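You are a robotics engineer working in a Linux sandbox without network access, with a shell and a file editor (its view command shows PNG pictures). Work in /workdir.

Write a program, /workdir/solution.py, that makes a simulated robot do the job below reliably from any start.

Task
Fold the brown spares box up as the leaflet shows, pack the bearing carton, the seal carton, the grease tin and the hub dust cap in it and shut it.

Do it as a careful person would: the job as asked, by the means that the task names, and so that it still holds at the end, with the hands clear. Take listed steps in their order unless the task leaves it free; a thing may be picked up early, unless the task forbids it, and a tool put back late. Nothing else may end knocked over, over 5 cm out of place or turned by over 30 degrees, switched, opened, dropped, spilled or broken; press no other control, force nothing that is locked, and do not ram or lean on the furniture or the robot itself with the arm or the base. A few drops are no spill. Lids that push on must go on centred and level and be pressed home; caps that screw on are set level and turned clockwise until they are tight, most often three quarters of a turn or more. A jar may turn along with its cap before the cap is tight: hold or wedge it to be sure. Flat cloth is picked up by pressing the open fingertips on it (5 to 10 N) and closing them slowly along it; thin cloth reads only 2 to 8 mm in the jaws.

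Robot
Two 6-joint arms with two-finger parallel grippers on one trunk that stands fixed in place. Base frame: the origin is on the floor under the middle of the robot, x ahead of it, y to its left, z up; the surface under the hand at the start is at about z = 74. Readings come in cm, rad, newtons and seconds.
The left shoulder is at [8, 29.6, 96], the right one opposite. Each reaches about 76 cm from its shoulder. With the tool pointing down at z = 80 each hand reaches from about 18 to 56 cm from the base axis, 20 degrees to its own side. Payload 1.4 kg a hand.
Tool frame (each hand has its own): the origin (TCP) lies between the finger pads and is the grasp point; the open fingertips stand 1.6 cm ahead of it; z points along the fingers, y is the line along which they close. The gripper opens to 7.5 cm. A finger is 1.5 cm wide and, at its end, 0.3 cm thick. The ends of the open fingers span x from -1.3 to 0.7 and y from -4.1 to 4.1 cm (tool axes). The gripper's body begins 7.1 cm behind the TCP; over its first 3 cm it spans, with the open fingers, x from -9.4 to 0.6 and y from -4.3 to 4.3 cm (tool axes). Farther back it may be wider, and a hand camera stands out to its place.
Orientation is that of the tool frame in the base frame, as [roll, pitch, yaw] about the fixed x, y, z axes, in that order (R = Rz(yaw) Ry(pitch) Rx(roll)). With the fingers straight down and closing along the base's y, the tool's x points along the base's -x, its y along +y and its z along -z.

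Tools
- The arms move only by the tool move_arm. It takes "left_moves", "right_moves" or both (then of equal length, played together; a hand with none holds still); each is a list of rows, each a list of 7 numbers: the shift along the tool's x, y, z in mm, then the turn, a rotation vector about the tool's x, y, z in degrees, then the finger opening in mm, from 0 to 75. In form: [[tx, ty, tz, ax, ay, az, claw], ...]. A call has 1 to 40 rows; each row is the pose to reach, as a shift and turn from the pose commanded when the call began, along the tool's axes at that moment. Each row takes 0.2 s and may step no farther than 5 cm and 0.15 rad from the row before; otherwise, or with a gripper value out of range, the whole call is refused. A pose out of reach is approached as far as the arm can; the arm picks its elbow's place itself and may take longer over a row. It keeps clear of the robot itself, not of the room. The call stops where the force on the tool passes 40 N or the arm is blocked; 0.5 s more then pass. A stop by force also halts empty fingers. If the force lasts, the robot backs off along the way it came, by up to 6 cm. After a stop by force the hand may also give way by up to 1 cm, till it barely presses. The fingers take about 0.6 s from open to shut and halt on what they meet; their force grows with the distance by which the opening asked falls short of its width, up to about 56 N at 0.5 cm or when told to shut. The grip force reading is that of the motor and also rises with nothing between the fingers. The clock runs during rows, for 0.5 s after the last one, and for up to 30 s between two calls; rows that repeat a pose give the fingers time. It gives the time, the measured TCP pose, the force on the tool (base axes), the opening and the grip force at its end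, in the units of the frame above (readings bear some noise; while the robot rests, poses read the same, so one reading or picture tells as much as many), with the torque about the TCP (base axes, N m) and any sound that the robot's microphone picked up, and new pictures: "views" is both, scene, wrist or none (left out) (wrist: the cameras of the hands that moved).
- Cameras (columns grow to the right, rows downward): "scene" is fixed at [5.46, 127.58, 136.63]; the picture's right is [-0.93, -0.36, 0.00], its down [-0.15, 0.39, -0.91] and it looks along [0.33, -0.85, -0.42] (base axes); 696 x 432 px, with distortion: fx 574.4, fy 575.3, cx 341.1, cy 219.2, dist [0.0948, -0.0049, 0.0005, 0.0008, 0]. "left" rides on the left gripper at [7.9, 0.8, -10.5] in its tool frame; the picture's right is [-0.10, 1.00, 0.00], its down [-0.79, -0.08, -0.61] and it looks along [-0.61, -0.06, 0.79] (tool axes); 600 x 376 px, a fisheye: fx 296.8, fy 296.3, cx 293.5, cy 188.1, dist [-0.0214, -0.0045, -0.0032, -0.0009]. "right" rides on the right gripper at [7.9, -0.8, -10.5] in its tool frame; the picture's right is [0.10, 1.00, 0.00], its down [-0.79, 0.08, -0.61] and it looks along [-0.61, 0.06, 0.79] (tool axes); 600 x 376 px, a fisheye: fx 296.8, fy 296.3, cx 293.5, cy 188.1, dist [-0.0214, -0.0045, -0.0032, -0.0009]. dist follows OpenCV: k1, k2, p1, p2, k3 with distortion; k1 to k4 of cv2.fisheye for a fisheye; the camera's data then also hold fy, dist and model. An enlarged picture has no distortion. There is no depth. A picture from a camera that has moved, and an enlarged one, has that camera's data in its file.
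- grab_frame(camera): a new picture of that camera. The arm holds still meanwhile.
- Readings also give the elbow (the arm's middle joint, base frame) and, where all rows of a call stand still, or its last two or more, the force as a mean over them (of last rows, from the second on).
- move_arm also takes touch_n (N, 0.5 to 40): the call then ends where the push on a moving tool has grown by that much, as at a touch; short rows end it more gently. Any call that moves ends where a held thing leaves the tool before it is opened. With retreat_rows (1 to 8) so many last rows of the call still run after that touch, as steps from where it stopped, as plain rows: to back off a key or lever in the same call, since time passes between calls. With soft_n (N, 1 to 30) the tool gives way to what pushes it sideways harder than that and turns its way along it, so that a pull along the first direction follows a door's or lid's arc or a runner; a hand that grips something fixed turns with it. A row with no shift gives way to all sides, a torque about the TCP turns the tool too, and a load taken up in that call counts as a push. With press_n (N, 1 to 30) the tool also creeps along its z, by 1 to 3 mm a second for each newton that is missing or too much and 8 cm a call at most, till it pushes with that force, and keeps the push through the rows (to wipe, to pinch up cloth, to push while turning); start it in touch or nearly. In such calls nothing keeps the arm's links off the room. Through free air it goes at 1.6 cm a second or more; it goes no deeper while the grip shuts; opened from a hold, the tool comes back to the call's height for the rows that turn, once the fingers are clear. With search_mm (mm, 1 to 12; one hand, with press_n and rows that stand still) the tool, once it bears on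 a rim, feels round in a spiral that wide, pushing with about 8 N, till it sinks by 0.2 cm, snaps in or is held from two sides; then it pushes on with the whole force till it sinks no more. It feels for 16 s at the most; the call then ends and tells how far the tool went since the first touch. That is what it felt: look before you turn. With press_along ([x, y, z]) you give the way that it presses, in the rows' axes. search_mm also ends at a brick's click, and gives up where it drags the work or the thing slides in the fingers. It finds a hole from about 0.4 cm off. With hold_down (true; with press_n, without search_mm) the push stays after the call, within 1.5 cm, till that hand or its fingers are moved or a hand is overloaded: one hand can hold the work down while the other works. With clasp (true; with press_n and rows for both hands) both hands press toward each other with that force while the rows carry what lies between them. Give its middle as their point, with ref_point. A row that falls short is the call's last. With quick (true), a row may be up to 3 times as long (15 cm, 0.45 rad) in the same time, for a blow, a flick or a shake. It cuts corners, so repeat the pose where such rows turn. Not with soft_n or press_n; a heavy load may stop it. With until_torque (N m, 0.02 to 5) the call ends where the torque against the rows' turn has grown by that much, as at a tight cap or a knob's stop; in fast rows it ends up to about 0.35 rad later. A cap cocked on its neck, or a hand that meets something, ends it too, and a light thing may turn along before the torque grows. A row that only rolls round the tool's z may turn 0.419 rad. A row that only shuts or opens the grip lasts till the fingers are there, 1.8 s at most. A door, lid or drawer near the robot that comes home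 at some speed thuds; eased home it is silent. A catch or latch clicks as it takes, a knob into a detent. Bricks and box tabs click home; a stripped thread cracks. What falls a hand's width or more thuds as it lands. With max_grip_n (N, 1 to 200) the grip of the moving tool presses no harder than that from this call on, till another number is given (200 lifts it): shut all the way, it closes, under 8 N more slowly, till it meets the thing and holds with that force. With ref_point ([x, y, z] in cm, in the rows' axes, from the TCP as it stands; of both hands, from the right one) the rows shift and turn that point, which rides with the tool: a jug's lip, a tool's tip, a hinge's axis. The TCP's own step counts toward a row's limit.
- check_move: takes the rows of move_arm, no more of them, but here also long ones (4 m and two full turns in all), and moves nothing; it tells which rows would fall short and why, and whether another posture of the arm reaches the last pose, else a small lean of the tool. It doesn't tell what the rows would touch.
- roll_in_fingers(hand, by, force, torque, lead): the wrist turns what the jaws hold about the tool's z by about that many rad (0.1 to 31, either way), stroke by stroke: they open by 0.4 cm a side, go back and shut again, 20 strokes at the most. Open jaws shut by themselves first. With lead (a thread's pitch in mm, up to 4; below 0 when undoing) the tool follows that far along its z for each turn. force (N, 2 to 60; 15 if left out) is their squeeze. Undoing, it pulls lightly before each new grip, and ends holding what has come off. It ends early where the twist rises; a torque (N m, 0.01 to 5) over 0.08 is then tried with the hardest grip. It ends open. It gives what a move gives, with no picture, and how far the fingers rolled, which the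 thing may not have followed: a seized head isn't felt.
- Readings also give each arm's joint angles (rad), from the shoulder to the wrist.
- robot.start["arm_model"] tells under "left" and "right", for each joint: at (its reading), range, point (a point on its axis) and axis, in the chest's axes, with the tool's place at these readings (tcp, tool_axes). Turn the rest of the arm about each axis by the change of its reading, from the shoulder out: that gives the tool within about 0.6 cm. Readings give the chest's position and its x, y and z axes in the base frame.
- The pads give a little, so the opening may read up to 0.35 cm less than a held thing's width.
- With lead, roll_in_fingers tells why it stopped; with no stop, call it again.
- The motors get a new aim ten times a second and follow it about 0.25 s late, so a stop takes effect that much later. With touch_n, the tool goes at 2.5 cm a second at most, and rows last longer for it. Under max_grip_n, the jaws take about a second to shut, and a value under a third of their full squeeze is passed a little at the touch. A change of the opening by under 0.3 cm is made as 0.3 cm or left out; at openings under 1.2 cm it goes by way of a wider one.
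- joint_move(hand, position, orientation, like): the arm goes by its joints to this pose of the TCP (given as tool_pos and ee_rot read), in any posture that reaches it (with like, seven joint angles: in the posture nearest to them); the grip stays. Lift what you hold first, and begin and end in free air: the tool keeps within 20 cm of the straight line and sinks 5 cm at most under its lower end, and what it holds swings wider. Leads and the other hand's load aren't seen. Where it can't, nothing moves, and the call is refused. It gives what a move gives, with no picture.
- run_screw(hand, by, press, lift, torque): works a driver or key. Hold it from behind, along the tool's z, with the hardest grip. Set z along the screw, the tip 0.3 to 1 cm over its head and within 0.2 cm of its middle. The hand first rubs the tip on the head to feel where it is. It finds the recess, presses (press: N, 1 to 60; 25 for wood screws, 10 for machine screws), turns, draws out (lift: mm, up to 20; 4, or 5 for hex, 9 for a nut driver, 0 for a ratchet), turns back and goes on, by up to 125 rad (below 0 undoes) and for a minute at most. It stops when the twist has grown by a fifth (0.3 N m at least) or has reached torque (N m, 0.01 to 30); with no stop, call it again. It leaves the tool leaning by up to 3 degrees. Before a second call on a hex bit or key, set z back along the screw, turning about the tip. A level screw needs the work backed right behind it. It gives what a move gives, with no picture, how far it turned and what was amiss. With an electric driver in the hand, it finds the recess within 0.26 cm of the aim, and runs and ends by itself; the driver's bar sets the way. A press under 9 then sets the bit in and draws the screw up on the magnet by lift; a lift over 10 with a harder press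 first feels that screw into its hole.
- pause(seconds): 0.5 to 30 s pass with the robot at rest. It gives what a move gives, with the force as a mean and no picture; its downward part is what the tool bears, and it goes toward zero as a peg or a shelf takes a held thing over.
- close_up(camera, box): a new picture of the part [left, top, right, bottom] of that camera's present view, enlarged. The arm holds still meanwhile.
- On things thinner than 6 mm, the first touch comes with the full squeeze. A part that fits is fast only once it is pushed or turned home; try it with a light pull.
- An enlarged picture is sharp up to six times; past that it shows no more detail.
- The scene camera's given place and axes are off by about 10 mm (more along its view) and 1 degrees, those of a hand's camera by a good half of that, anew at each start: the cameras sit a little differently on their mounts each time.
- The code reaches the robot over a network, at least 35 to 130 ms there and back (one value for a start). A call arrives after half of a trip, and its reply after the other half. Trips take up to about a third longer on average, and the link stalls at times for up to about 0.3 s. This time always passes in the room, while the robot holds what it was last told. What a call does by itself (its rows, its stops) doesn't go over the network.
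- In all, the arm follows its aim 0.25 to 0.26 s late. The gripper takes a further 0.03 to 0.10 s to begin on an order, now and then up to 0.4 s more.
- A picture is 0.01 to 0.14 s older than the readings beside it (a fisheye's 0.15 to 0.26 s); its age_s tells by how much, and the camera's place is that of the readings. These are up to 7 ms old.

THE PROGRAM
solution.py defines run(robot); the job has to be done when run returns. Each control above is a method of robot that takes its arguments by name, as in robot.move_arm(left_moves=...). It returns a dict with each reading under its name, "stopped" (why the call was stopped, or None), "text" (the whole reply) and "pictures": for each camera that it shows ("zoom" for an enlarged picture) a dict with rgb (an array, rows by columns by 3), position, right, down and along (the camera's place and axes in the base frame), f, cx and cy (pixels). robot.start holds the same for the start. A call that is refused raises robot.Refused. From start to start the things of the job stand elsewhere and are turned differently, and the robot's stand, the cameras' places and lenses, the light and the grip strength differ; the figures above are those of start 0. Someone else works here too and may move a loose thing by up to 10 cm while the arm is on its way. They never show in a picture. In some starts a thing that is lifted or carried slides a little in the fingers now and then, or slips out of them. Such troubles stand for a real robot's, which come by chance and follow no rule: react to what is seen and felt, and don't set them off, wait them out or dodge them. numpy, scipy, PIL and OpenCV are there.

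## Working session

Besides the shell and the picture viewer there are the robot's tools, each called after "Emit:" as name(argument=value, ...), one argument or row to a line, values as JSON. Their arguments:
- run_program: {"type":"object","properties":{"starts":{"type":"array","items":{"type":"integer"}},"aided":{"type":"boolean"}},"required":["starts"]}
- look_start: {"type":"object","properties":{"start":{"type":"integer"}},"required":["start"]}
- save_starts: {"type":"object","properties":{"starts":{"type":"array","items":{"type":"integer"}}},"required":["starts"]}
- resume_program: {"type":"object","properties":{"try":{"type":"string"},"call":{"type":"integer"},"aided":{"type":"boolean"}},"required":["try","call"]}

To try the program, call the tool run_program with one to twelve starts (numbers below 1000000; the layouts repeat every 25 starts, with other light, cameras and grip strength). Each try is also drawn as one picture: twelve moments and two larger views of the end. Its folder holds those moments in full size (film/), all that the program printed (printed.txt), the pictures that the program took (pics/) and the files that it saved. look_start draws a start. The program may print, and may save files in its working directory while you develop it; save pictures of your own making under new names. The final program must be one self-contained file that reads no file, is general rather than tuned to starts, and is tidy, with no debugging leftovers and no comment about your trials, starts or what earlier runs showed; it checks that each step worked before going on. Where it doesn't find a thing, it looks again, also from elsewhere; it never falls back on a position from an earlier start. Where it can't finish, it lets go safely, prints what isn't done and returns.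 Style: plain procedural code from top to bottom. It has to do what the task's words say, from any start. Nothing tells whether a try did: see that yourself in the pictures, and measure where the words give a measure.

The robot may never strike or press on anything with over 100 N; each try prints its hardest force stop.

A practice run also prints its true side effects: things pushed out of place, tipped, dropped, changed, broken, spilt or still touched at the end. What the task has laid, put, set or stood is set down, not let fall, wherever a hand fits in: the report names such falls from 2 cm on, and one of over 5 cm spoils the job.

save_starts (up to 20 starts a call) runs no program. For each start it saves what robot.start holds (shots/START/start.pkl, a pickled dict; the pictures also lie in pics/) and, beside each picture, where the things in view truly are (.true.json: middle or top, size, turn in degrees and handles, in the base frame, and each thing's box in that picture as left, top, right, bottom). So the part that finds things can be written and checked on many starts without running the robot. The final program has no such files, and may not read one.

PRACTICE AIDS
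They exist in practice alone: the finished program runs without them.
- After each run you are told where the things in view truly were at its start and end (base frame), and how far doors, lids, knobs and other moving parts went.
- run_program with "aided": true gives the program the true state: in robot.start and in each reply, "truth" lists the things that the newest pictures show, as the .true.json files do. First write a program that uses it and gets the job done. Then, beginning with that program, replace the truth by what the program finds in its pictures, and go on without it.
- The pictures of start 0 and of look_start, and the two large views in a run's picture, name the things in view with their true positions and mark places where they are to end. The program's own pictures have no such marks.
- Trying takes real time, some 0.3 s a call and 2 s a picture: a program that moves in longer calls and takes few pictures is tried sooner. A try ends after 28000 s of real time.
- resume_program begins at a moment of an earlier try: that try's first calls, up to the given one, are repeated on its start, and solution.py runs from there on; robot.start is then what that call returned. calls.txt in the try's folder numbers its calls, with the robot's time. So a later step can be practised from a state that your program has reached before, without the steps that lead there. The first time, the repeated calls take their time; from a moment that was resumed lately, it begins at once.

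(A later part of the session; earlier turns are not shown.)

Emit:
run_program(
  starts=[2010,2021,2012,2019,2001,2022,2005,2006],
  aided=true,
)

```text
start 2010: the program ran to its end; ended at 1344 s after 569 calls; force stops 0; side effects: none; picture: runs/067_start2010/film.png
truly, at the start (base frame, cm): brown spares box middle [42.0, 8.6, 74.1], turned 19.0 degrees; bearing carton middle [31.8, 48.5, 75.0], turned 52.0 degrees; brown spares box inside top [41.9, 8.7, 74.3], turned 19.0 degrees; seal carton middle [52.9, 36.5, 74.9], turned 179.0 degrees; grease tin middle [66.2, -22.8, 75.1], turned 162.0 degrees; hub dust cap middle [46.9, -35.6, 75.1], turned -52.0 degrees; brown spares box back wall middle [38.2, 19.8, 74.1], turned to -0.0 degrees (shut 90.0, open 0.0); brown spares box lid middle [34.6, 30.5, 74.1], turned to 0.0 degrees (shut 90.0, open 0.0); brown spares box left lid wing middle [24.7, 27.5, 74.1], turned to 0.0 degrees (shut 90.0, open 0.0); brown spares box left back ear middle [27.5, 16.1, 74.1], turned to 0.0 degrees (shut 90.0, open 0.0); brown spares box right lid wing middle [44.2, 34.1, 74.1], turned to 0.0 degrees (shut 90.0, open 0.0); brown spares box right back ear middle [48.9, 23.3, 74.1], turned to 0.0 degrees (shut 90.0, open 0.0); brown spares box lid flap middle [31.1, 40.7, 74.1], turned to 0.0 degrees (shut 90.0, open 0.0); brown spares box left side middle [31.3, 4.9, 74.1], turned to 0.0 degrees (shut 90.0, open 0.0); brown spares box right side middle [52.7, 12.2, 74.1], turned to 0.0 degrees (shut 90.0, open 0.0); brown spares box front wall middle [45.8, -2.6, 74.1], turned to -0.0 degrees (shut 90.0, open 0.0)
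truly, at the end (base frame, cm): brown spares box middle [39.6, -2.4, 74.1], turned -23.0 degrees; brown spares box inside top [39.7, -2.2, 74.3], turned -23.0 degrees; seal carton middle [37.3, 2.2, 75.2], turned 158.0 degrees; brown spares box wall top middle [36.2, -10.6, 79.5], turned to 88.1 degrees (shut 90.0, open 0.0); brown spares box front wall middle [36.1, -10.9, 76.8], turned to 89.5 degrees (shut 90.0, open 0.0); brown spares box inner wall middle [36.4, -10.2, 76.9], turned to 91.1 degrees (shut 90.0, open 0.0); brown spares box left back ear middle [37.6, 7.8, 76.8], turned to 93.9 degrees (shut 90.0, open 0.0); brown spares box back wall middle [43.2, 6.1, 76.8], turned to 88.5 degrees (shut 90.0, open 0.0); brown spares box lid middle [39.9, -1.8, 79.1], turned to 93.7 degrees (shut 90.0, open 0.0); brown spares box left lid wing middle [32.2, 1.1, 77.0], turned to 91.4 degrees (shut 90.0, open 0.0); brown spares box left side middle [31.6, 0.9, 76.8], turned to 89.7 degrees (shut 90.0, open 0.0); brown spares box right side middle [47.6, -5.7, 76.8], turned to 89.7 degrees (shut 90.0, open 0.0); brown spares box right lid wing middle [47.2, -5.2, 77.0], turned to 92.3 degrees (shut 90.0, open 0.0)
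truly, parts that move: brown spares box back wall turns from 90 (shut) to 0 (open) degrees: -0 at the start, -0.7 to 90.6 on the way, 88.5 at the end; brown spares box lid turns from 90 (shut) to 0 (open) degrees: 0 at the start, -0.3 to 93.7 on the way, 93.7 at the end; brown spares box left lid wing turns from 90 (shut) to 0 (open) degrees: 0 at the start, 0 to 155 on the way, 91.4 at the end; brown spares box left back ear turns from 90 (shut) to 0 (open) degrees: 0 at the start, -37.8 to 162 on the way, 93.9 at the end; brown spares box right lid wing turns from 90 (shut) to 0 (open) degrees: 0 at the start, 0 to 156.4 on the way, 92.3 at the end; brown spares box right back ear turns from 90 (shut) to 0 (open) degrees: 0 at the start, -43.5 to 161.7 on the way, 93.3 at the end; brown spares box lid flap turns from 90 (shut) to 0 (open) degrees: 0 at the start, -13.4 to 111.2 on the way, 86.2 at the end; brown spares box left side turns from 90 (shut) to 0 (open) degrees: 0 at the start, 0 to 150.7 on the way, 89.7 at the end

start 2021: the program ran to its end; ended at 1467 s after 632 calls; force stops 0; side effects: none; picture: runs/067_start2021/film.png
truly, at the start (base frame, cm): brown spares box middle [46.0, 12.7, 74.1], turned 158.0 degrees; bearing carton middle [55.0, 39.4, 75.0], turned 68.0 degrees; brown spares box inside top [45.9, 12.6, 74.3], turned 158.0 degrees; seal carton middle [64.6, 49.1, 74.9], turned -56.0 degrees; grease tin middle [56.0, -25.3, 75.1], turned -9.0 degrees; hub dust cap middle [45.0, -25.6, 75.1], turned 14.0 degrees; brown spares box lid flap middle [33.1, -18.7, 74.1], turned to 0.0 degrees (shut 90.0, open 0.0); brown spares box right front ear middle [40.0, 27.9, 74.1], turned to -0.0 degrees (shut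 90.0, open 0.0); brown spares box left lid wing middle [46.6, -12.9, 74.1], turned to 0.0 degrees (shut 90.0, open 0.0); brown spares box lid middle [37.2, -8.7, 74.1], turned to 0.0 degrees (shut 90.0, open 0.0); brown spares box right side middle [35.5, 17.0, 74.1], turned to 0.0 degrees (shut 90.0, open 0.0); brown spares box inner wall middle [52.7, 29.1, 74.1], turned to -0.0 degrees (shut 90.0, open 0.0)
truly, at the end (base frame, cm): brown spares box middle [39.6, 2.6, 74.1], turned -157.0 degrees; bearing carton middle [40.7, 7.0, 75.3], turned 23.0 degrees; brown spares box inside top [39.6, 2.4, 74.3], turned -157.0 degrees; seal carton middle [34.4, 4.5, 75.2], turned -156.0 degrees; brown spares box wall top middle [36.1, 10.7, 79.5], turned to 87.7 degrees (shut 90.0, open 0.0); brown spares box front wall middle [35.9, 11.0, 76.8], turned to 89.5 degrees (shut 90.0, open 0.0); brown spares box left front ear middle [41.3, 12.9, 76.8], turned to 89.6 degrees (shut 90.0, open 0.0); brown spares box inner wall middle [36.2, 10.3, 76.9], turned to 91.6 degrees (shut 90.0, open 0.0); brown spares box lid flap middle [36.4, 9.9, 76.6], turned to 85.2 degrees (shut 90.0, open 0.0); brown spares box right front ear middle [30.8, 8.4, 76.8], turned to 89.6 degrees (shut 90.0, open 0.0); brown spares box right back ear middle [37.8, -7.8, 76.8], turned to 89.6 degrees (shut 90.0, open 0.0); brown spares box back wall middle [43.2, -6.0, 76.8], turned to 87.8 degrees (shut 90.0, open 0.0); brown spares box lid middle [39.8, 1.9, 79.1], turned to 94.4 degrees (shut 90.0, open 0.0); brown spares box right lid wing middle [32.3, -1.0, 77.0], turned to 92.8 degrees (shut 90.0, open 0.0); brown spares box left side middle [47.5, 6.0, 76.8], turned to 89.9 degrees (shut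 90.0, open 0.0); brown spares box right side middle [31.6, -0.9, 76.8], turned to 89.6 degrees (shut 90.0, open 0.0)
truly, parts that move: brown spares box lid flap turns from 90 (shut) to 0 (open) degrees: 0 at the start, -15.1 to 106.2 on the way, 85.2 at the end; brown spares box right front ear turns from 90 (shut) to 0 (open) degrees: -0 at the start, -34.2 to 152.1 on the way, 89.6 at the end; brown spares box left lid wing turns from 90 (shut) to 0 (open) degrees: 0 at the start, 0 to 156.5 on the way, 92.1 at the end; brown spares box lid turns from 90 (shut) to 0 (open) degrees: 0 at the start, -0.3 to 94.4 on the way, 94.4 at the end; brown spares box right side turns from 90 (shut) to 0 (open) degrees: 0 at the start, 0 to 149.8 on the way, 89.6 at the end; brown spares box inner wall turns from 90 (shut) to 0 (open) degrees: -0 at the start, -0 to 130.7 on the way, 91.6 at the end; brown spares box wall top turns from 90 (shut) to 0 (open) degrees: -0 at the start, -2.2 to 90 on the way, 87.7 at the end; brown spares box front wall turns from 90 (shut) to 0 (open) degrees: -0 at the start, -0.3 to 90.6 on the way, 89.5 at the end

start 2012: the program ran to its end; ended at 1572 s after 667 calls; force stops 0; side effects: none; picture: runs/067_start2012/film.png
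truly, at the start (base frame, cm): brown spares box middle [48.2, -1.3, 74.1], turned -164.0 degrees; bearing carton middle [75.2, 20.9, 75.0], turned 149.0 degrees; brown spares box inside top [48.2, -1.5, 74.3], turned -164.0 degrees; seal carton middle [33.9, 28.2, 74.9], turned -29.0 degrees; grease tin middle [27.4, -10.5, 75.1], turned -91.0 degrees; hub dust cap middle [32.6, -43.8, 75.1], turned -32.0 degrees; brown spares box right front ear middle [34.1, 6.9, 74.1], turned to -0.0 degrees (shut 90.0, open 0.0); brown spares box right side middle [37.3, -4.4, 74.1], turned to 0.0 degrees (shut 90.0, open 0.0); brown spares box right back ear middle [40.6, -15.7, 74.1], turned to 0.0 degrees (shut 90.0, open 0.0); brown spares box wall top middle [44.1, 13.0, 74.1], turned to -0.0 degrees (shut 90.0, open 0.0); brown spares box inner wall middle [43.3, 15.8, 74.1], turned to -0.0 degrees (shut 90.0, open 0.0); brown spares box front wall middle [45.0, 10.1, 74.1], turned to -0.0 degrees (shut 90.0, open 0.0); brown spares box right lid wing middle [44.7, -26.7, 74.1], turned to 0.0 degrees (shut 90.0, open 0.0); brown spares box back wall middle [51.4, -12.7, 74.1], turned to -0.0 degrees (shut 90.0, open 0.0); brown spares box left front ear middle [55.8, 13.1, 74.1], turned to -0.0 degrees (shut 90.0, open 0.0); brown spares box lid middle [54.5, -23.5, 74.1], turned to 0.0 degrees (shut 90.0, open 0.0)
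truly, at the end (base frame, cm): brown spares box middle [40.3, 2.0, 74.1], turned -155.0 degrees; bearing carton middle [41.3, 7.6, 75.3], turned 112.0 degrees; brown spares box inside top [40.4, 1.9, 74.3], turned -155.0 degrees; brown spares box wall top middle [36.7, 10.1, 79.5], turned to 87.9 degrees (shut 90.0, open 0.0); brown spares box front wall middle [36.5, 10.4, 76.8], turned to 89.5 degrees (shut 90.0, open 0.0); brown spares box left front ear middle [41.9, 12.4, 76.8], turned to 89.6 degrees (shut 90.0, open 0.0); brown spares box inner wall middle [36.8, 9.7, 76.9], turned to 91.5 degrees (shut 90.0, open 0.0); brown spares box lid flap middle [37.0, 9.3, 76.6], turned to 85.2 degrees (shut 90.0, open 0.0); brown spares box right back ear middle [38.8, -8.4, 76.8], turned to 89.7 degrees (shut 90.0, open 0.0); brown spares box back wall middle [44.2, -6.4, 76.8], turned to 87.7 degrees (shut 90.0, open 0.0); brown spares box right lid wing middle [33.1, -1.8, 77.0], turned to 90.7 degrees (shut 90.0, open 0.0); brown spares box right side middle [32.5, -1.6, 76.8], turned to 89.6 degrees (shut 90.0, open 0.0); brown spares box lid middle [40.6, 1.4, 79.1], turned to 94.4 degrees (shut 90.0, open 0.0); brown spares box left side middle [48.2, 5.6, 76.8], turned to 90.0 degrees (shut 90.0, open 0.0)
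truly, parts that move: brown spares box right front ear turns from 90 (shut) to 0 (open) degrees: -0 at the start, -33.2 to 151.9 on the way, 89.6 at the end; brown spares box right side turns from 90 (shut) to 0 (open) degrees: 0 at the start, 0 to 149.5 on the way, 89.6 at the end; brown spares box right back ear turns from 90 (shut) to 0 (open) degrees: 0 at the start, -33.6 to 161.9 on the way, 89.7 at the end; brown spares box wall top turns from 90 (shut) to 0 (open) degrees: -0 at the start, -2.3 to 89.6 on the way, 87.9 at the end; brown spares box inner wall turns from 90 (shut) to 0 (open) degrees: -0 at the start, -0 to 130.4 on the way, 91.5 at the end; brown spares box front wall turns from 90 (shut) to 0 (open) degrees: -0 at the start, -0.4 to 90.6 on the way, 89.5 at the end; brown spares box right lid wing turns from 90 (shut) to 0 (open) degrees: 0 at the start, 0 to 154.4 on the way, 90.7 at the end; brown spares box back wall turns from 90 (shut) to 0 (open) degrees: -0 at the start, -1.3 to 90.5 on the way, 87.7 at the end

start 2019: the program ran to its end; ended at 1417 s after 587 calls; force stops 0; side effects: none; picture: runs/067_start2019/film.png
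truly, at the start (base frame, cm): brown spares box middle [51.1, 7.1, 74.1], turned 153.0 degrees; bearing carton middle [72.3, 32.6, 75.0], turned -43.0 degrees; brown spares box inside top [51.0, 7.0, 74.3], turned 153.0 degrees; seal carton middle [30.5, 18.0, 74.9], turned -176.0 degrees; grease tin middle [49.1, -37.8, 75.1], turned -155.0 degrees; hub dust cap middle [55.9, -28.4, 75.1], turned 94.0 degrees; brown spares box right lid wing middle [31.4, -9.2, 74.1], turned to 0.0 degrees (shut 90.0, open 0.0); brown spares box lid middle [40.7, -13.5, 74.1], turned to 0.0 degrees (shut 90.0, open 0.0); brown spares box right side middle [41.0, 12.2, 74.1], turned to 0.0 degrees (shut 90.0, open 0.0); brown spares box right back ear middle [35.7, 1.7, 74.1], turned to 0.0 degrees (shut 90.0, open 0.0); brown spares box lid flap middle [35.9, -23.2, 74.1], turned to 0.0 degrees (shut 90.0, open 0.0); brown spares box back wall middle [45.8, -3.4, 74.1], turned to -0.0 degrees (shut 90.0, open 0.0); brown spares box right front ear middle [46.3, 22.7, 74.1], turned to -0.0 degrees (shut 90.0, open 0.0); brown spares box left lid wing middle [49.8, -18.5, 74.1], turned to 0.0 degrees (shut 90.0, open 0.0); brown spares box left back ear middle [55.9, -8.4, 74.1], turned to 0.0 degrees (shut 90.0, open 0.0); brown spares box front wall middle [56.4, 17.7, 74.1], turned to -0.0 degrees (shut 90.0, open 0.0)
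truly, at the end (base frame, cm): brown spares box middle [37.7, 2.7, 74.1], turned -155.0 degrees; bearing carton middle [38.6, 8.1, 75.3], turned -156.0 degrees; brown spares box inside top [37.7, 2.5, 74.3], turned -155.0 degrees; brown spares box wall top middle [34.0, 10.7, 79.5], turned to 87.2 degrees (shut 90.0, open 0.0); brown spares box left front ear middle [39.2, 13.1, 76.8], turned to 89.6 degrees (shut 90.0, open 0.0); brown spares box front wall middle [33.8, 11.0, 76.8], turned to 89.5 degrees (shut 90.0, open 0.0); brown spares box inner wall middle [34.1, 10.4, 76.9], turned to 92.0 degrees (shut 90.0, open 0.0); brown spares box lid flap middle [34.3, 10.0, 76.6], turned to 85.4 degrees (shut 90.0, open 0.0); brown spares box right front ear middle [28.8, 8.3, 76.8], turned to 89.6 degrees (shut 90.0, open 0.0); brown spares box right back ear middle [36.1, -7.7, 76.8], turned to 90.0 degrees (shut 90.0, open 0.0); brown spares box back wall middle [41.5, -5.7, 76.8], turned to 87.8 degrees (shut 90.0, open 0.0); brown spares box lid middle [38.0, 2.0, 79.1], turned to 94.4 degrees (shut 90.0, open 0.0); brown spares box right lid wing middle [30.4, -1.1, 77.0], turned to 91.4 degrees (shut 90.0, open 0.0); brown spares box left side middle [45.5, 6.3, 76.8], turned to 89.6 degrees (shut 90.0, open 0.0); brown spares box right side middle [29.8, -0.9, 76.8], turned to 89.7 degrees (shut 90.0, open 0.0)
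truly, parts that move: brown spares box right lid wing turns from 90 (shut) to 0 (open) degrees: 0 at the start, 0 to 155 on the way, 91.4 at the end; brown spares box lid turns from 90 (shut) to 0 (open) degrees: 0 at the start, -0.2 to 94.4 on the way, 94.4 at the end; brown spares box right side turns from 90 (shut) to 0 (open) degrees: 0 at the start, 0 to 150.2 on the way, 89.7 at the end; brown spares box right back ear turns from 90 (shut) to 0 (open) degrees: 0 at the start, -36.3 to 161.6 on the way, 90 at the end; brown spares box lid flap turns from 90 (shut) to 0 (open) degrees: 0 at the start, -15.9 to 107.8 on the way, 85.4 at the end; brown spares box back wall turns from 90 (shut) to 0 (open) degrees: -0 at the start, -1.3 to 90.6 on the way, 87.8 at the end; brown spares box right front ear turns from 90 (shut) to 0 (open) degrees: -0 at the start, -35.8 to 152.6 on the way, 89.6 at the end; brown spares box left lid wing turns from 90 (shut) to 0 (open) degrees: 0 at the start, 0 to 156.3 on the way, 92.1 at the end

start 2001: the program ran to its end; ended at 1347 s after 580 calls; force stops 0; side effects: none; picture: runs/067_start2001/film.png
truly, at the start (base frame, cm): brown spares box middle [42.2, -10.9, 74.1], turned 27.0 degrees; bearing carton middle [32.6, 29.3, 75.0], turned 118.0 degrees; brown spares box inside top [42.1, -10.7, 74.3], turned 27.0 degrees; seal carton middle [55.0, 20.8, 74.9], turned -18.0 degrees; grease tin middle [31.3, -33.2, 75.1], turned 98.0 degrees; hub dust cap middle [66.8, -37.1, 75.1], turned -113.0 degrees; brown spares box left lid wing middle [22.5, 5.5, 74.1], turned to 0.0 degrees (shut 90.0, open 0.0); brown spares box left front ear middle [37.3, -26.4, 74.1], turned to -0.0 degrees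 (shut 90.0, open 0.0); brown spares box left side middle [32.1, -15.9, 74.1], turned to 0.0 degrees (shut 90.0, open 0.0); brown spares box left back ear middle [26.8, -5.4, 74.1], turned to 0.0 degrees (shut 90.0, open 0.0); brown spares box lid middle [31.9, 9.8, 74.1], turned to 0.0 degrees (shut 90.0, open 0.0); brown spares box front wall middle [47.5, -21.5, 74.1], turned to -0.0 degrees (shut 90.0, open 0.0); brown spares box back wall middle [36.9, -0.3, 74.1], turned to -0.0 degrees (shut 90.0, open 0.0); brown spares box wall top middle [48.8, -24.1, 74.1], turned to -0.0 degrees (shut 90.0, open 0.0); brown spares box inner wall middle [50.1, -26.8, 74.1], turned to -0.0 degrees (shut 90.0, open 0.0); brown spares box lid flap middle [27.0, 19.5, 74.1], turned to 0.0 degrees (shut 90.0, open 0.0)
truly, at the end (base frame, cm): brown spares box middle [39.4, -2.1, 74.1], turned -21.0 degrees; brown spares box inside top [39.5, -1.9, 74.3], turned -21.0 degrees; brown spares box wall top middle [36.2, -10.3, 79.5], turned to 87.7 degrees (shut 90.0, open 0.0); brown spares box front wall middle [36.1, -10.7, 76.8], turned to 89.5 degrees (shut 90.0, open 0.0); brown spares box inner wall middle [36.3, -10.0, 76.9], turned to 91.5 degrees (shut 90.0, open 0.0); brown spares box left back ear middle [37.3, 8.2, 76.8], turned to 90.3 degrees (shut 90.0, open 0.0); brown spares box back wall middle [42.8, 6.5, 76.8], turned to 88.2 degrees (shut 90.0, open 0.0); brown spares box lid middle [39.7, -1.5, 79.1], turned to 93.9 degrees (shut 90.0, open 0.0); brown spares box left lid wing middle [32.0, 1.2, 77.0], turned to 91.1 degrees (shut 90.0, open 0.0); brown spares box left side middle [31.4, 1.1, 76.8], turned to 89.6 degrees (shut 90.0, open 0.0); brown spares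 box right side middle [47.5, -5.3, 76.8], turned to 89.6 degrees (shut 90.0, open 0.0)
truly, parts that move: brown spares box left lid wing turns from 90 (shut) to 0 (open) degrees: 0 at the start, 0 to 154.7 on the way, 91.1 at the end; brown spares box left front ear turns from 90 (shut) to 0 (open) degrees: -0 at the start, -34.7 to 152.1 on the way, 89.6 at the end; brown spares box left side turns from 90 (shut) to 0 (open) degrees: 0 at the start, 0 to 150 on the way, 89.6 at the end; brown spares box left back ear turns from 90 (shut) to 0 (open) degrees: 0 at the start, -35.1 to 161.5 on the way, 90.3 at the end; brown spares box lid turns from 90 (shut) to 0 (open) degrees: 0 at the start, -0.2 to 93.9 on the way, 93.9 at the end; brown spares box front wall turns from 90 (shut) to 0 (open) degrees: -0 at the start, -0.3 to 90.6 on the way, 89.5 at the end; brown spares box back wall turns from 90 (shut) to 0 (open) degrees: -0 at the start, -1.3 to 90.5 on the way, 88.2 at the end; brown spares box wall top turns from 90 (shut) to 0 (open) degrees: -0 at the start, -2.2 to 89.7 on the way, 87.7 at the end

start 2022: the program ran to its end; ended at 1369 s after 584 calls; force stops 0; side effects: none; picture: runs/067_start2022/film.png
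truly, at the start (base frame, cm): brown spares box middle [41.0, -0.3, 74.1], turned -143.0 degrees; bearing carton middle [69.1, 28.5, 75.0], turned -96.0 degrees; brown spares box inside top [41.1, -0.4, 74.3], turned -143.0 degrees; seal carton middle [59.9, 40.7, 74.9], turned -153.0 degrees; grease tin middle [64.7, -42.8, 75.1], turned 173.0 degrees; hub dust cap middle [39.7, -35.1, 75.1], turned -38.0 degrees; brown spares box right side middle [32.0, -7.2, 74.1], turned to 0.0 degrees (shut 90.0, open 0.0); brown spares box right back ear middle [39.2, -16.5, 74.1], turned to 0.0 degrees (shut 90.0, open 0.0); brown spares box right front ear middle [24.9, 2.2, 74.1], turned to -0.0 degrees (shut 90.0, open 0.0); brown spares box inner wall middle [30.2, 13.8, 74.1], turned to -0.0 degrees (shut 90.0, open 0.0); brown spares box wall top middle [32.0, 11.5, 74.1], turned to -0.0 degrees (shut 90.0, open 0.0); brown spares box back wall middle [48.2, -9.7, 74.1], turned to -0.0 degrees (shut 90.0, open 0.0); brown spares box front wall middle [33.8, 9.1, 74.1], turned to -0.0 degrees (shut 90.0, open 0.0); brown spares box right lid wing middle [47.1, -25.2, 74.1], turned to 0.0 degrees (shut 90.0, open 0.0); brown spares box left front ear middle [42.8, 15.9, 74.1], turned to -0.0 degrees (shut 90.0, open 0.0); brown spares box lid middle [55.1, -18.6, 74.1], turned to 0.0 degrees (shut 90.0, open 0.0)
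truly, at the end (base frame, cm): brown spares box middle [39.3, 2.5, 74.1], turned -157.0 degrees; brown spares box inside top [39.3, 2.4, 74.3], turned -157.0 degrees; brown spares box wall top middle [35.8, 10.7, 79.5], turned to 86.8 degrees (shut 90.0, open 0.0); brown spares box front wall middle [35.7, 11.0, 76.8], turned to 89.5 degrees (shut 90.0, open 0.0); brown spares box left front ear middle [41.1, 12.9, 76.8], turned to 89.6 degrees (shut 90.0, open 0.0); brown spares box inner wall middle [36.0, 10.3, 76.9], turned to 92.4 degrees (shut 90.0, open 0.0); brown spares box lid flap middle [36.1, 9.9, 76.6], turned to 85.4 degrees (shut 90.0, open 0.0); brown spares box right back ear middle [37.4, -7.9, 76.8], turned to 89.7 degrees (shut 90.0, open 0.0); brown spares box back wall middle [42.9, -6.0, 76.8], turned to 87.8 degrees (shut 90.0, open 0.0); brown spares box lid middle [39.5, 1.9, 79.1], turned to 94.4 degrees (shut 90.0, open 0.0); brown spares box right lid wing middle [32.0, -1.0, 77.0], turned to 93.0 degrees (shut 90.0, open 0.0); brown spares box right side middle [31.3, -0.9, 76.8], turned to 89.6 degrees (shut 90.0, open 0.0); brown spares box left side middle [47.2, 5.9, 76.8], turned to 89.7 degrees (shut 90.0, open 0.0)
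truly, parts that move: brown spares box right side turns from 90 (shut) to 0 (open) degrees: 0 at the start, 0 to 152 on the way, 89.6 at the end; brown spares box right back ear turns from 90 (shut) to 0 (open) degrees: 0 at the start, -42.5 to 161.1 on the way, 89.7 at the end; brown spares box right front ear turns from 90 (shut) to 0 (open) degrees: -0 at the start, -42.1 to 152 on the way, 89.6 at the end; brown spares box inner wall turns from 90 (shut) to 0 (open) degrees: -0 at the start, -0.3 to 129.2 on the way, 92.4 at the end; brown spares box wall top turns from 90 (shut) to 0 (open) degrees: -0 at the start, -2.3 to 89.7 on the way, 86.8 at the end; brown spares box back wall turns from 90 (shut) to 0 (open) degrees: -0 at the start, -1.2 to 90.6 on the way, 87.8 at the end; brown spares box front wall turns from 90 (shut) to 0 (open) degrees: -0 at the start, -0.3 to 90.6 on the way, 89.5 at the end; brown spares box right lid wing turns from 90 (shut) to 0 (open) degrees: 0 at the start, 0 to 159.1 on the way, 93 at the end

start 2005: the program ran to its end; ended at 1422 s after 602 calls; force stops 0; side effects: none; picture: runs/067_start2005/film.png
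truly, at the start (base frame, cm): brown spares box middle [47.7, -0.9, 74.1], turned -167.0 degrees; bearing carton middle [29.1, 4.2, 75.0], turned 89.0 degrees; brown spares box inside top [47.7, -1.0, 74.3], turned -167.0 degrees; seal carton middle [60.6, 22.5, 74.9], turned 152.0 degrees; grease tin middle [49.1, -44.3, 75.1], turned -166.0 degrees; hub dust cap middle [30.9, -34.9, 75.1], turned 75.0 degrees; brown spares box right back ear middle [39.3, -14.9, 74.1], turned to 0.0 degrees (shut 90.0, open 0.0); brown spares box right lid wing middle [43.0, -26.1, 74.1], turned to 0.0 degrees (shut 90.0, open 0.0); brown spares box right front ear middle [34.1, 8.0, 74.1], turned to -0.0 degrees (shut 90.0, open 0.0); brown spares box right side middle [36.7, -3.4, 74.1], turned to -0.0 degrees (shut 90.0, open 0.0); brown spares box lid middle [52.9, -23.4, 74.1], turned to 0.0 degrees (shut 90.0, open 0.0); brown spares box back wall middle [50.4, -12.4, 74.1], turned to -0.0 degrees (shut 90.0, open 0.0); brown spares box front wall middle [45.1, 10.6, 74.1], turned to -0.0 degrees (shut 90.0, open 0.0); brown spares box wall top middle [44.4, 13.6, 74.1], turned to -0.0 degrees (shut 90.0, open 0.0); brown spares box inner wall middle [43.7, 16.4, 74.1], turned to -0.0 degrees (shut 90.0, open 0.0); brown spares box lid flap middle [55.3, -34.0, 74.1], turned to -0.0 degrees (shut 90.0, open 0.0)
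truly, at the end (base frame, cm): brown spares box middle [39.7, 3.1, 74.1], turned -157.0 degrees; brown spares box inside top [39.7, 3.0, 74.3], turned -157.0 degrees; seal carton middle [34.5, 5.4, 75.2], turned 112.0 degrees; brown spares box wall top middle [36.2, 11.3, 79.5], turned to 88.4 degrees (shut 90.0, open 0.0); brown spares box front wall middle [36.1, 11.6, 76.8], turned to 89.5 degrees (shut 90.0, open 0.0); brown spares box left front ear middle [41.5, 13.5, 76.8], turned to 89.6 degrees (shut 90.0, open 0.0); brown spares box inner wall middle [36.4, 10.9, 76.9], turned to 91.0 degrees (shut 90.0, open 0.0); brown spares box lid flap middle [36.5, 10.5, 76.6], turned to 85.1 degrees (shut 90.0, open 0.0); brown spares box right back ear middle [37.8, -7.3, 76.8], turned to 89.6 degrees (shut 90.0, open 0.0); brown spares box back wall middle [43.3, -5.4, 76.8], turned to 87.8 degrees (shut 90.0, open 0.0); brown spares box lid middle [39.9, 2.5, 79.1], turned to 94.4 degrees (shut 90.0, open 0.0); brown spares box left side middle [47.6, 6.5, 76.8], turned to 89.6 degrees (shut 90.0, open 0.0); brown spares box right lid wing middle [32.3, -0.5, 77.0], turned to 91.2 degrees (shut 90.0, open 0.0); brown spares box right side middle [31.7, -0.3, 76.8], turned to 89.6 degrees (shut 90.0, open 0.0)
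truly, parts that move: brown spares box right back ear turns from 90 (shut) to 0 (open) degrees: 0 at the start, -27.3 to 161.9 on the way, 89.6 at the end; brown spares box right lid wing turns from 90 (shut) to 0 (open) degrees: 0 at the start, 0 to 155 on the way, 91.2 at the end; brown spares box right front ear turns from 90 (shut) to 0 (open) degrees: -0 at the start, -27 to 151.6 on the way, 89.6 at the end; brown spares box right side turns from 90 (shut) to 0 (open) degrees: -0 at the start, -0.1 to 147.4 on the way, 89.6 at the end; brown spares box lid turns from 90 (shut) to 0 (open) degrees: 0 at the start, -0.2 to 94.4 on the way, 94.4 at the end; brown spares box back wall turns from 90 (shut) to 0 (open) degrees: -0 at the start, -1.5 to 90.6 on the way, 87.8 at the end; brown spares box front wall turns from 90 (shut) to 0 (open) degrees: -0 at the start, -0.4 to 90.6 on the way, 89.5 at the end; brown spares box wall top turns from 90 (shut) to 0 (open) degrees: -0 at the start, -2.2 to 90.1 on the way, 88.4 at the end

start 2006: the program ran to its end; ended at 1299 s after 554 calls; force stops 0; side effects: none; picture: runs/067_start2006/film.png
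truly, at the start (base frame, cm): brown spares box middle [47.0, -9.5, 74.1], turned 6.0 degrees; bearing carton middle [27.1, 23.2, 75.0], turned 175.0 degrees; brown spares box inside top [47.0, -9.3, 74.3], turned 6.0 degrees; seal carton middle [71.0, 26.6, 74.9], turned -118.0 degrees; grease tin middle [44.8, -43.1, 75.1], turned -4.0 degrees; hub dust cap middle [30.3, -32.7, 75.1], turned -163.0 degrees; brown spares box left front ear middle [37.0, -22.3, 74.1], turned to -0.0 degrees (shut 90.0, open 0.0); brown spares box left lid wing middle [34.5, 12.8, 74.1], turned to 0.0 degrees (shut 90.0, open 0.0); brown spares box left back ear middle [34.6, 1.1, 74.1], turned to 0.0 degrees (shut 90.0, open 0.0); brown spares box left side middle [35.8, -10.6, 74.1], turned to 0.0 degrees (shut 90.0, open 0.0); brown spares box lid middle [44.7, 13.5, 74.1], turned to 0.0 degrees (shut 90.0, open 0.0); brown spares box back wall middle [45.9, 2.3, 74.1], turned to -0.0 degrees (shut 90.0, open 0.0); brown spares box front wall middle [48.2, -21.3, 74.1], turned to -0.0 degrees (shut 90.0, open 0.0); brown spares box wall top middle [48.5, -24.2, 74.1], turned to -0.0 degrees (shut 90.0, open 0.0); brown spares box inner wall middle [48.8, -27.2, 74.1], turned to -0.0 degrees (shut 90.0, open 0.0); brown spares box lid flap middle [43.7, 24.3, 74.1], turned to 0.0 degrees (shut 90.0, open 0.0)
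truly, at the end (base frame, cm): brown spares box middle [38.7, -2.4, 74.1], turned -23.0 degrees; brown spares box inside top [38.8, -2.3, 74.3], turned -23.0 degrees; brown spares box wall top middle [35.2, -10.6, 79.5], turned to 88.7 degrees (shut 90.0, open 0.0); brown spares box front wall middle [35.1, -10.9, 76.8], turned to 89.5 degrees (shut 90.0, open 0.0); brown spares box inner wall middle [35.3, -10.2, 76.9], turned to 90.5 degrees (shut 90.0, open 0.0); brown spares box back wall middle [42.4, 6.0, 76.8], turned to 88.2 degrees (shut 90.0, open 0.0); brown spares box left lid wing middle [31.4, 1.2, 77.0], turned to 91.6 degrees (shut 90.0, open 0.0); brown spares box left side middle [30.8, 1.0, 76.8], turned to 89.7 degrees (shut 90.0, open 0.0); brown spares box lid middle [39.0, -1.8, 79.1], turned to 94.0 degrees (shut 90.0, open 0.0); brown spares box right side middle [46.7, -5.9, 76.8], turned to 89.6 degrees (shut 90.0, open 0.0); brown spares box right lid wing middle [46.3, -5.3, 77.0], turned to 92.0 degrees (shut 90.0, open 0.0)
truly, parts that move: brown spares box left front ear turns from 90 (shut) to 0 (open) degrees: -0 at the start, -34.3 to 152.3 on the way, 89.6 at the end; brown spares box left lid wing turns from 90 (shut) to 0 (open) degrees: 0 at the start, 0 to 155.3 on the way, 91.6 at the end; brown spares box left back ear turns from 90 (shut) to 0 (open) degrees: 0 at the start, -34.7 to 161.6 on the way, 93.5 at the end; brown spares box left side turns from 90 (shut) to 0 (open) degrees: 0 at the start, 0 to 149.9 on the way, 89.7 at the end; brown spares box lid turns from 90 (shut) to 0 (open) degrees: 0 at the start, -0.5 to 94 on the way, 94 at the end; brown spares box back wall turns from 90 (shut) to 0 (open) degrees: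 -0 at the start, -1.3 to 90.5 on the way, 88.2 at the end; brown spares box front wall turns from 90 (shut) to 0 (open) degrees: -0 at the start, -0.3 to 90.6 on the way, 89.5 at the end; brown spares box wall top turns from 90 (shut) to 0 (open) degrees: -0 at the start, -2.2 to 90.7 on the way, 88.7 at the end
```

```bash
cd /workdir; grep -E 'Try|Not|Trace|route|off its|shutting|packed\?' runs/067_start*/out.txt | cut -c15-170 | grep -v 'True True True True'; grep -h -B2 'packed?' runs/067_start*/out.txt | grep score | awk '{k=$2 ($(NF-2)=="0.00"?" near":" top"); s[k]=s[k]" "($(NF-2)=="0.00"?"":$(NF-2)"/")$NF} END {for (k in s) print k, s[k]}' | sort
```

```text
2001/out.txt:Trying again: the left hand missed the card.
2001/out.txt:[567] t1314 shutting the lid: 39.4,-2.6,-22 err 0.1,-0.1,0.4 sh 0.97 nBe=97(90) B=90(88) lid=90(92) flap=46(88)
2001/out.txt:[577] t1338 shutting the lid: 39.3,-2.6,-22 err -0.0,-0.1,0.2 sh 0.96 B=90(88) lid=90(94) flap=74(86)
2005/out.txt:[589] t1388 shutting the lid: 38.7,3.1,-157 err 0.1,0.1,0.4 sh 0.94 nBe=97(89) B=88(88) lid=90(92) flap=56(87)
2005/out.txt:[599] t1412 shutting the lid: 38.5,3.1,-158 err -0.2,0.1,-0.3 sh 0.92 nBe=97(90) B=87(88) lid=93(94) flap=70(85)
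2006/out.txt:[541] t1265 shutting the lid: 38.9,-2.2,-23 err -0.1,-0.1,-0.1 sh 0.96 B=89(88) lid=95(92) flap=51(88)
2006/out.txt:[551] t1289 shutting the lid: 38.8,-2.2,-23 err -0.2,-0.1,-0.2 sh 0.96 B=89(88) lid=96(94) flap=72(86)
2010/out.txt:[556] t1310 shutting the lid: 39.0,-3.0,-23 err 0.2,-0.1,0.3 sh 0.95 B=89(88) lid=100(92) flap=8(88)
2010/out.txt:[566] t1334 shutting the lid: 38.9,-2.8,-23 err 0.0,0.1,0.7 sh 0.94 B=92(88) lid=100(94) flap=72(86)
2012/out.txt:Trying again: the grease tin slipped out of the fingers.
2012/out.txt:Trying again: the hub dust cap slipped out of the fingers.
2012/out.txt:[654] t1538 shutting the lid: 39.4,2.0,-156 err 0.1,0.1,-0.4 sh 0.94 nBe=97(90) B=88(88) lid=92(92) flap=46(87)
2012/out.txt:[664] t1563 shutting the lid: 39.2,1.9,-156 err -0.1,-0.0,-0.2 sh 0.94 nBe=97(90) B=88(88) lid=94(94) flap=70(85)
2019/out.txt:Trying again: the far front ear is out of reach.
2019/out.txt:[574] t1385 shutting the lid: 37.7,2.7,-156 err -0.1,0.0,-0.4 sh 0.93 B=88(88) lid=92(92) flap=50(87)
2019/out.txt:[584] t1408 shutting the lid: 37.8,2.8,-156 err -0.0,0.2,-0.5 sh 0.94 B=89(88) lid=92(94) flap=72(85)
2021/out.txt:Trying again: the seal carton slipped out of the fingers.
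2021/out.txt:Trying again: the bearing carton slipped out of the fingers.
2021/out.txt:  packed? hub dust cap True True False True
2021/out.txt:[619] t1435 shutting the lid: 38.6,2.5,-157 err 0.0,-0.1,0.9 sh 0.94 nBe=97(90) B=88(88) lid=100(92) flap=55(87)
2021/out.txt:[629] t1458 shutting the lid: 38.6,2.5,-156 err 0.0,-0.1,1.0 sh 0.94 nBe=97(90) B=88(88) lid=102(94) flap=56(85)
2022/out.txt:  packed? hub dust cap True True False True
2022/out.txt:[571] t1336 shutting the lid: 38.7,2.5,-157 err -0.0,0.0,-0.3 sh 0.96 nBe=97(90) B=86(88) lid=104(92) flap=48(87)
2022/out.txt:[581] t1359 shutting the lid: 38.8,2.6,-157 err 0.0,0.1,-0.7 sh 0.96 nBe=97(90) B=86(88) lid=106(94) flap=49(85)
bearing near  0.71 0.71 0.68 0.87 0.57 0.50 0.96 0.51
bearing top  1.50/0.82 1.50/0.78 1.50/0.80 1.49/0.73 1.50/0.56 1.50/0.59 1.50/0.85 1.41/0.76
grease near  0.83 0.81 0.79 0.74 0.82 0.83 0.81 0.91
grease top  1.49/0.80 1.50/0.76 1.50/0.71 1.50/0.80 1.50/0.74 1.50/0.77 1.50/0.77 1.50/0.76
hub near  0.51 0.68 0.46 0.62 0.51 0.61 0.64 0.61
hub top  1.17/0.66 1.13/0.68 1.21/0.52 1.18/0.68 1.27/0.51 1.30/0.57 1.24/0.36 1.17/0.33
seal near  0.82 0.67 0.82 0.88 0.53 0.75 0.93 0.68
seal top  1.44/0.94 1.47/0.91 1.47/0.91 1.10/0.95 1.47/0.83 1.49/0.93 1.45/0.95 1.48/0.90
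```

```bash
cd /workdir && for r in 067_start2019 062_start19; do echo == $r; grep -B9 -A8 'out of reach' runs/$r/out.txt | cut -c1-150; done; for r in 067_start2001 063_start13; do echo == $r; grep -B7 -A4 'missed the card' runs/$r/out.txt | cut -c1-170; done; grep -B6 -A3 "out of the left hand" runs/062_start19/out.txt | cut -c1-150
```

```text
== 067_start2019
    check left [ 0.1 -0.2  0. ] gain 879
    (237) pinched: box 40.1,4.1,166 inn=58 | l tip(2.0 -15.1 0.4) F(-1 1 -12) o4.56
[243] t565 lifting the inner wall: 40.2,4.1,165 err -0.1,0.1,-0.9 sh 0.98 inn=16(21)
    check right [0.  0.1 0. ] gain 271
  ear near back ear left -1 162
    (253) ear: box 40.0,4.2,166 nBe=162 fBe=-21 | l tip(7.7 5.7 3.8) F(-0 1 -0) o0.2
  ear near front ear left -1 152
    (259) ear: box 40.0,4.2,166 nFe=153 | l tip(7.2 -5.8 3.6) F(-0 -0 0) o0.2
  ear far front ear left -1 22
Trying again: the far front ear is out of reach.
[268] t639 the ears: 40.2,4.2,165 err 0.0,0.1,-0.3 sh 0.97 nFe=87(89) fFe=-20(-20) nBe=97(95) fBe=-22(-21)
    check right [-0.2 -0.  -0.3] gain 862
  ear far front ear left 1 152
    (278) ear: box 40.0,4.2,166 fFe=152 | l tip(-7.0 -5.0 4.1) F(-0 0 0) o0.2
[284] t686 the ears: 40.1,4.1,165 err 0.1,0.0,-0.2 sh 0.97 nFe=87(89) fFe=88(89) nBe=97(95) fBe=-22(-21)
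    check left [-0.1 -0.2  0. ] gain 593
  ear far back ear right 1 162
    (294) ear: box 39.9,4.2,166 fBe=159 | r tip(-7.4 5.0 3.8) F(-0 -1 0) o0.2
== 062_start19
cut short: stopped in row 4 (left hand): the held thing left the tool; the commanded pose is now the measured one
    (285) pinched: box 40.3,5.0,167 inn=62 | l tip(2.2 -15.0 0.4) F(-1 1 -12) o4.53
[293] t668 lifting the inner wall: 40.6,4.8,165 err 0.0,0.0,-0.9 sh 0.98 inn=24(27)
    check right [-0.1  0.1  0.2] gain 451
  ear near back ear left -1 162
    (303) ear: box 40.3,5.1,167 nBe=162 nS=87 | l tip(7.8 5.7 3.9) F(-0 1 -2) o0.18
  ear near front ear left -1 152
    (309) ear: box 40.3,5.1,167 nFe=152 | l tip(7.3 -5.9 3.7) F(-0 -0 0) o0.21
  ear far front ear left 1 21
Trying again: the far front ear is out of reach.
[318] t745 the ears: 40.6,4.9,166 err 0.0,0.0,-0.7 sh 0.97 nFe=87(89) fFe=-16(-18) nBe=97(95) fBe=-18(nan)
    check right [-0.1  0.1  0. ] gain 903
  ear far front ear left 1 152
    (328) ear: box 40.3,5.1,167 fFe=152 | l tip(-6.9 -5.4 3.8) F(-0 0 0) o0.21
[334] t793 the ears: 40.5,4.9,166 err 0.0,0.0,-0.4 sh 0.98 nFe=87(89) fFe=87(89) nBe=97(95) fBe=-20(-18)
    check left [-0.2 -0.1  0.2] gain 347
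  ear far back ear right 1 162
    (344) ear: box 40.1,5.1,167 fBe=159 | r tip(-7.2 4.8 3.6) F(-1 -0 0) o0.21
== 067_start2001
  way lid flap left [-1, 0] 0 -3.5 5.5
    check left [0.  0.2 0. ] gain 428
    (433) pinched: box 39.4,-1.4,-21 top=89 flap=61 | l tip(3.4 31.6 0.3) F(-0 -1 -12) o4.06
[439] t1017 the back wall: 39.3,-2.1,-22 err -0.1,-0.3,0.4 sh 0.98 B=-2(0) lid=4(-0) flap=18(28)
    check left [-0.   0.5  0.4] gain 2760
[464] t1088 the back wall: 39.4,-1.9,-23 err 0.0,0.2,-0.5 sh 0.97 B=26(32) lid=30(22) flap=35(51)
    check left [-1.   0.5 -7.4] gain 372
Trying again: the left hand missed the card.
[476] t1117 the back wall: 39.3,-2.2,-22 err -0.0,-0.2,0.4 sh 0.98 B=27(32) lid=28(22) flap=46(51)
[476] pack grease tin
[479] grease tin 36.3,-43.9 err 0.3,-0.1,0 score 1.50 q 1.00
  grip grease tin 3.0 0 12
== 063_start13
  way lid flap left [-1, 0] 0 -3.5 5.5
    check left [-0.  -0.1  0. ] gain 250
    (441) pinched: box 38.9,-2.5,-22 flap=60 | l tip(3.6 31.2 0.1) F(-1 0 -12) o4.05
[447] t1065 the back wall: 39.0,-2.4,-22 err 0.0,0.0,-0.7 sh 0.97 B=1(0) lid=0(-0) flap=20(28)
    check left [0.  0.1 0.9] gain 973
[472] t1135 the back wall: 39.6,-2.3,-22 err 0.1,0.1,0.3 sh 0.96 B=30(30) lid=24(22) flap=34(51)
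    check left [-0.7  0.3 -5.7] gain 351
Trying again: the left hand missed the card.
[484] t1166 the back wall: 39.5,-2.4,-22 err -0.0,-0.0,0.2 sh 0.98 B=30(30) lid=22(22) flap=48(51)
[484] pack grease tin
[487] grease tin 50.8,-37.9 err -0.0,0.0,0 score 1.50 q 1.00
  grip grease tin 3.0 0 12
[86] bearing carton 73.0,32.0 err 0.1,-0.0,-1 score 1.42 q 1.00
  grip bearing carton -1.3 25 48
[90] bearing carton 64.0,31.5 err 0.5,-0.0,5 score 1.46 q 1.00
  grip bearing carton 3.0 49 30
[93] bearing carton 64.1,31.6 err 0.6,0.0,1 score 0.00 q 0.99
  park bearing carton 3.7 [51 38]
Trying again: a pose is out of the left hand's reach.
the left hand is at the end of its reach
[100] t227 park bearing carton: 51.5,6.8,152 err 0.1,-0.0,0.0 sh 0.98 
  survey bearing carton [62.4 32. ] 1.55 next 1.00
```

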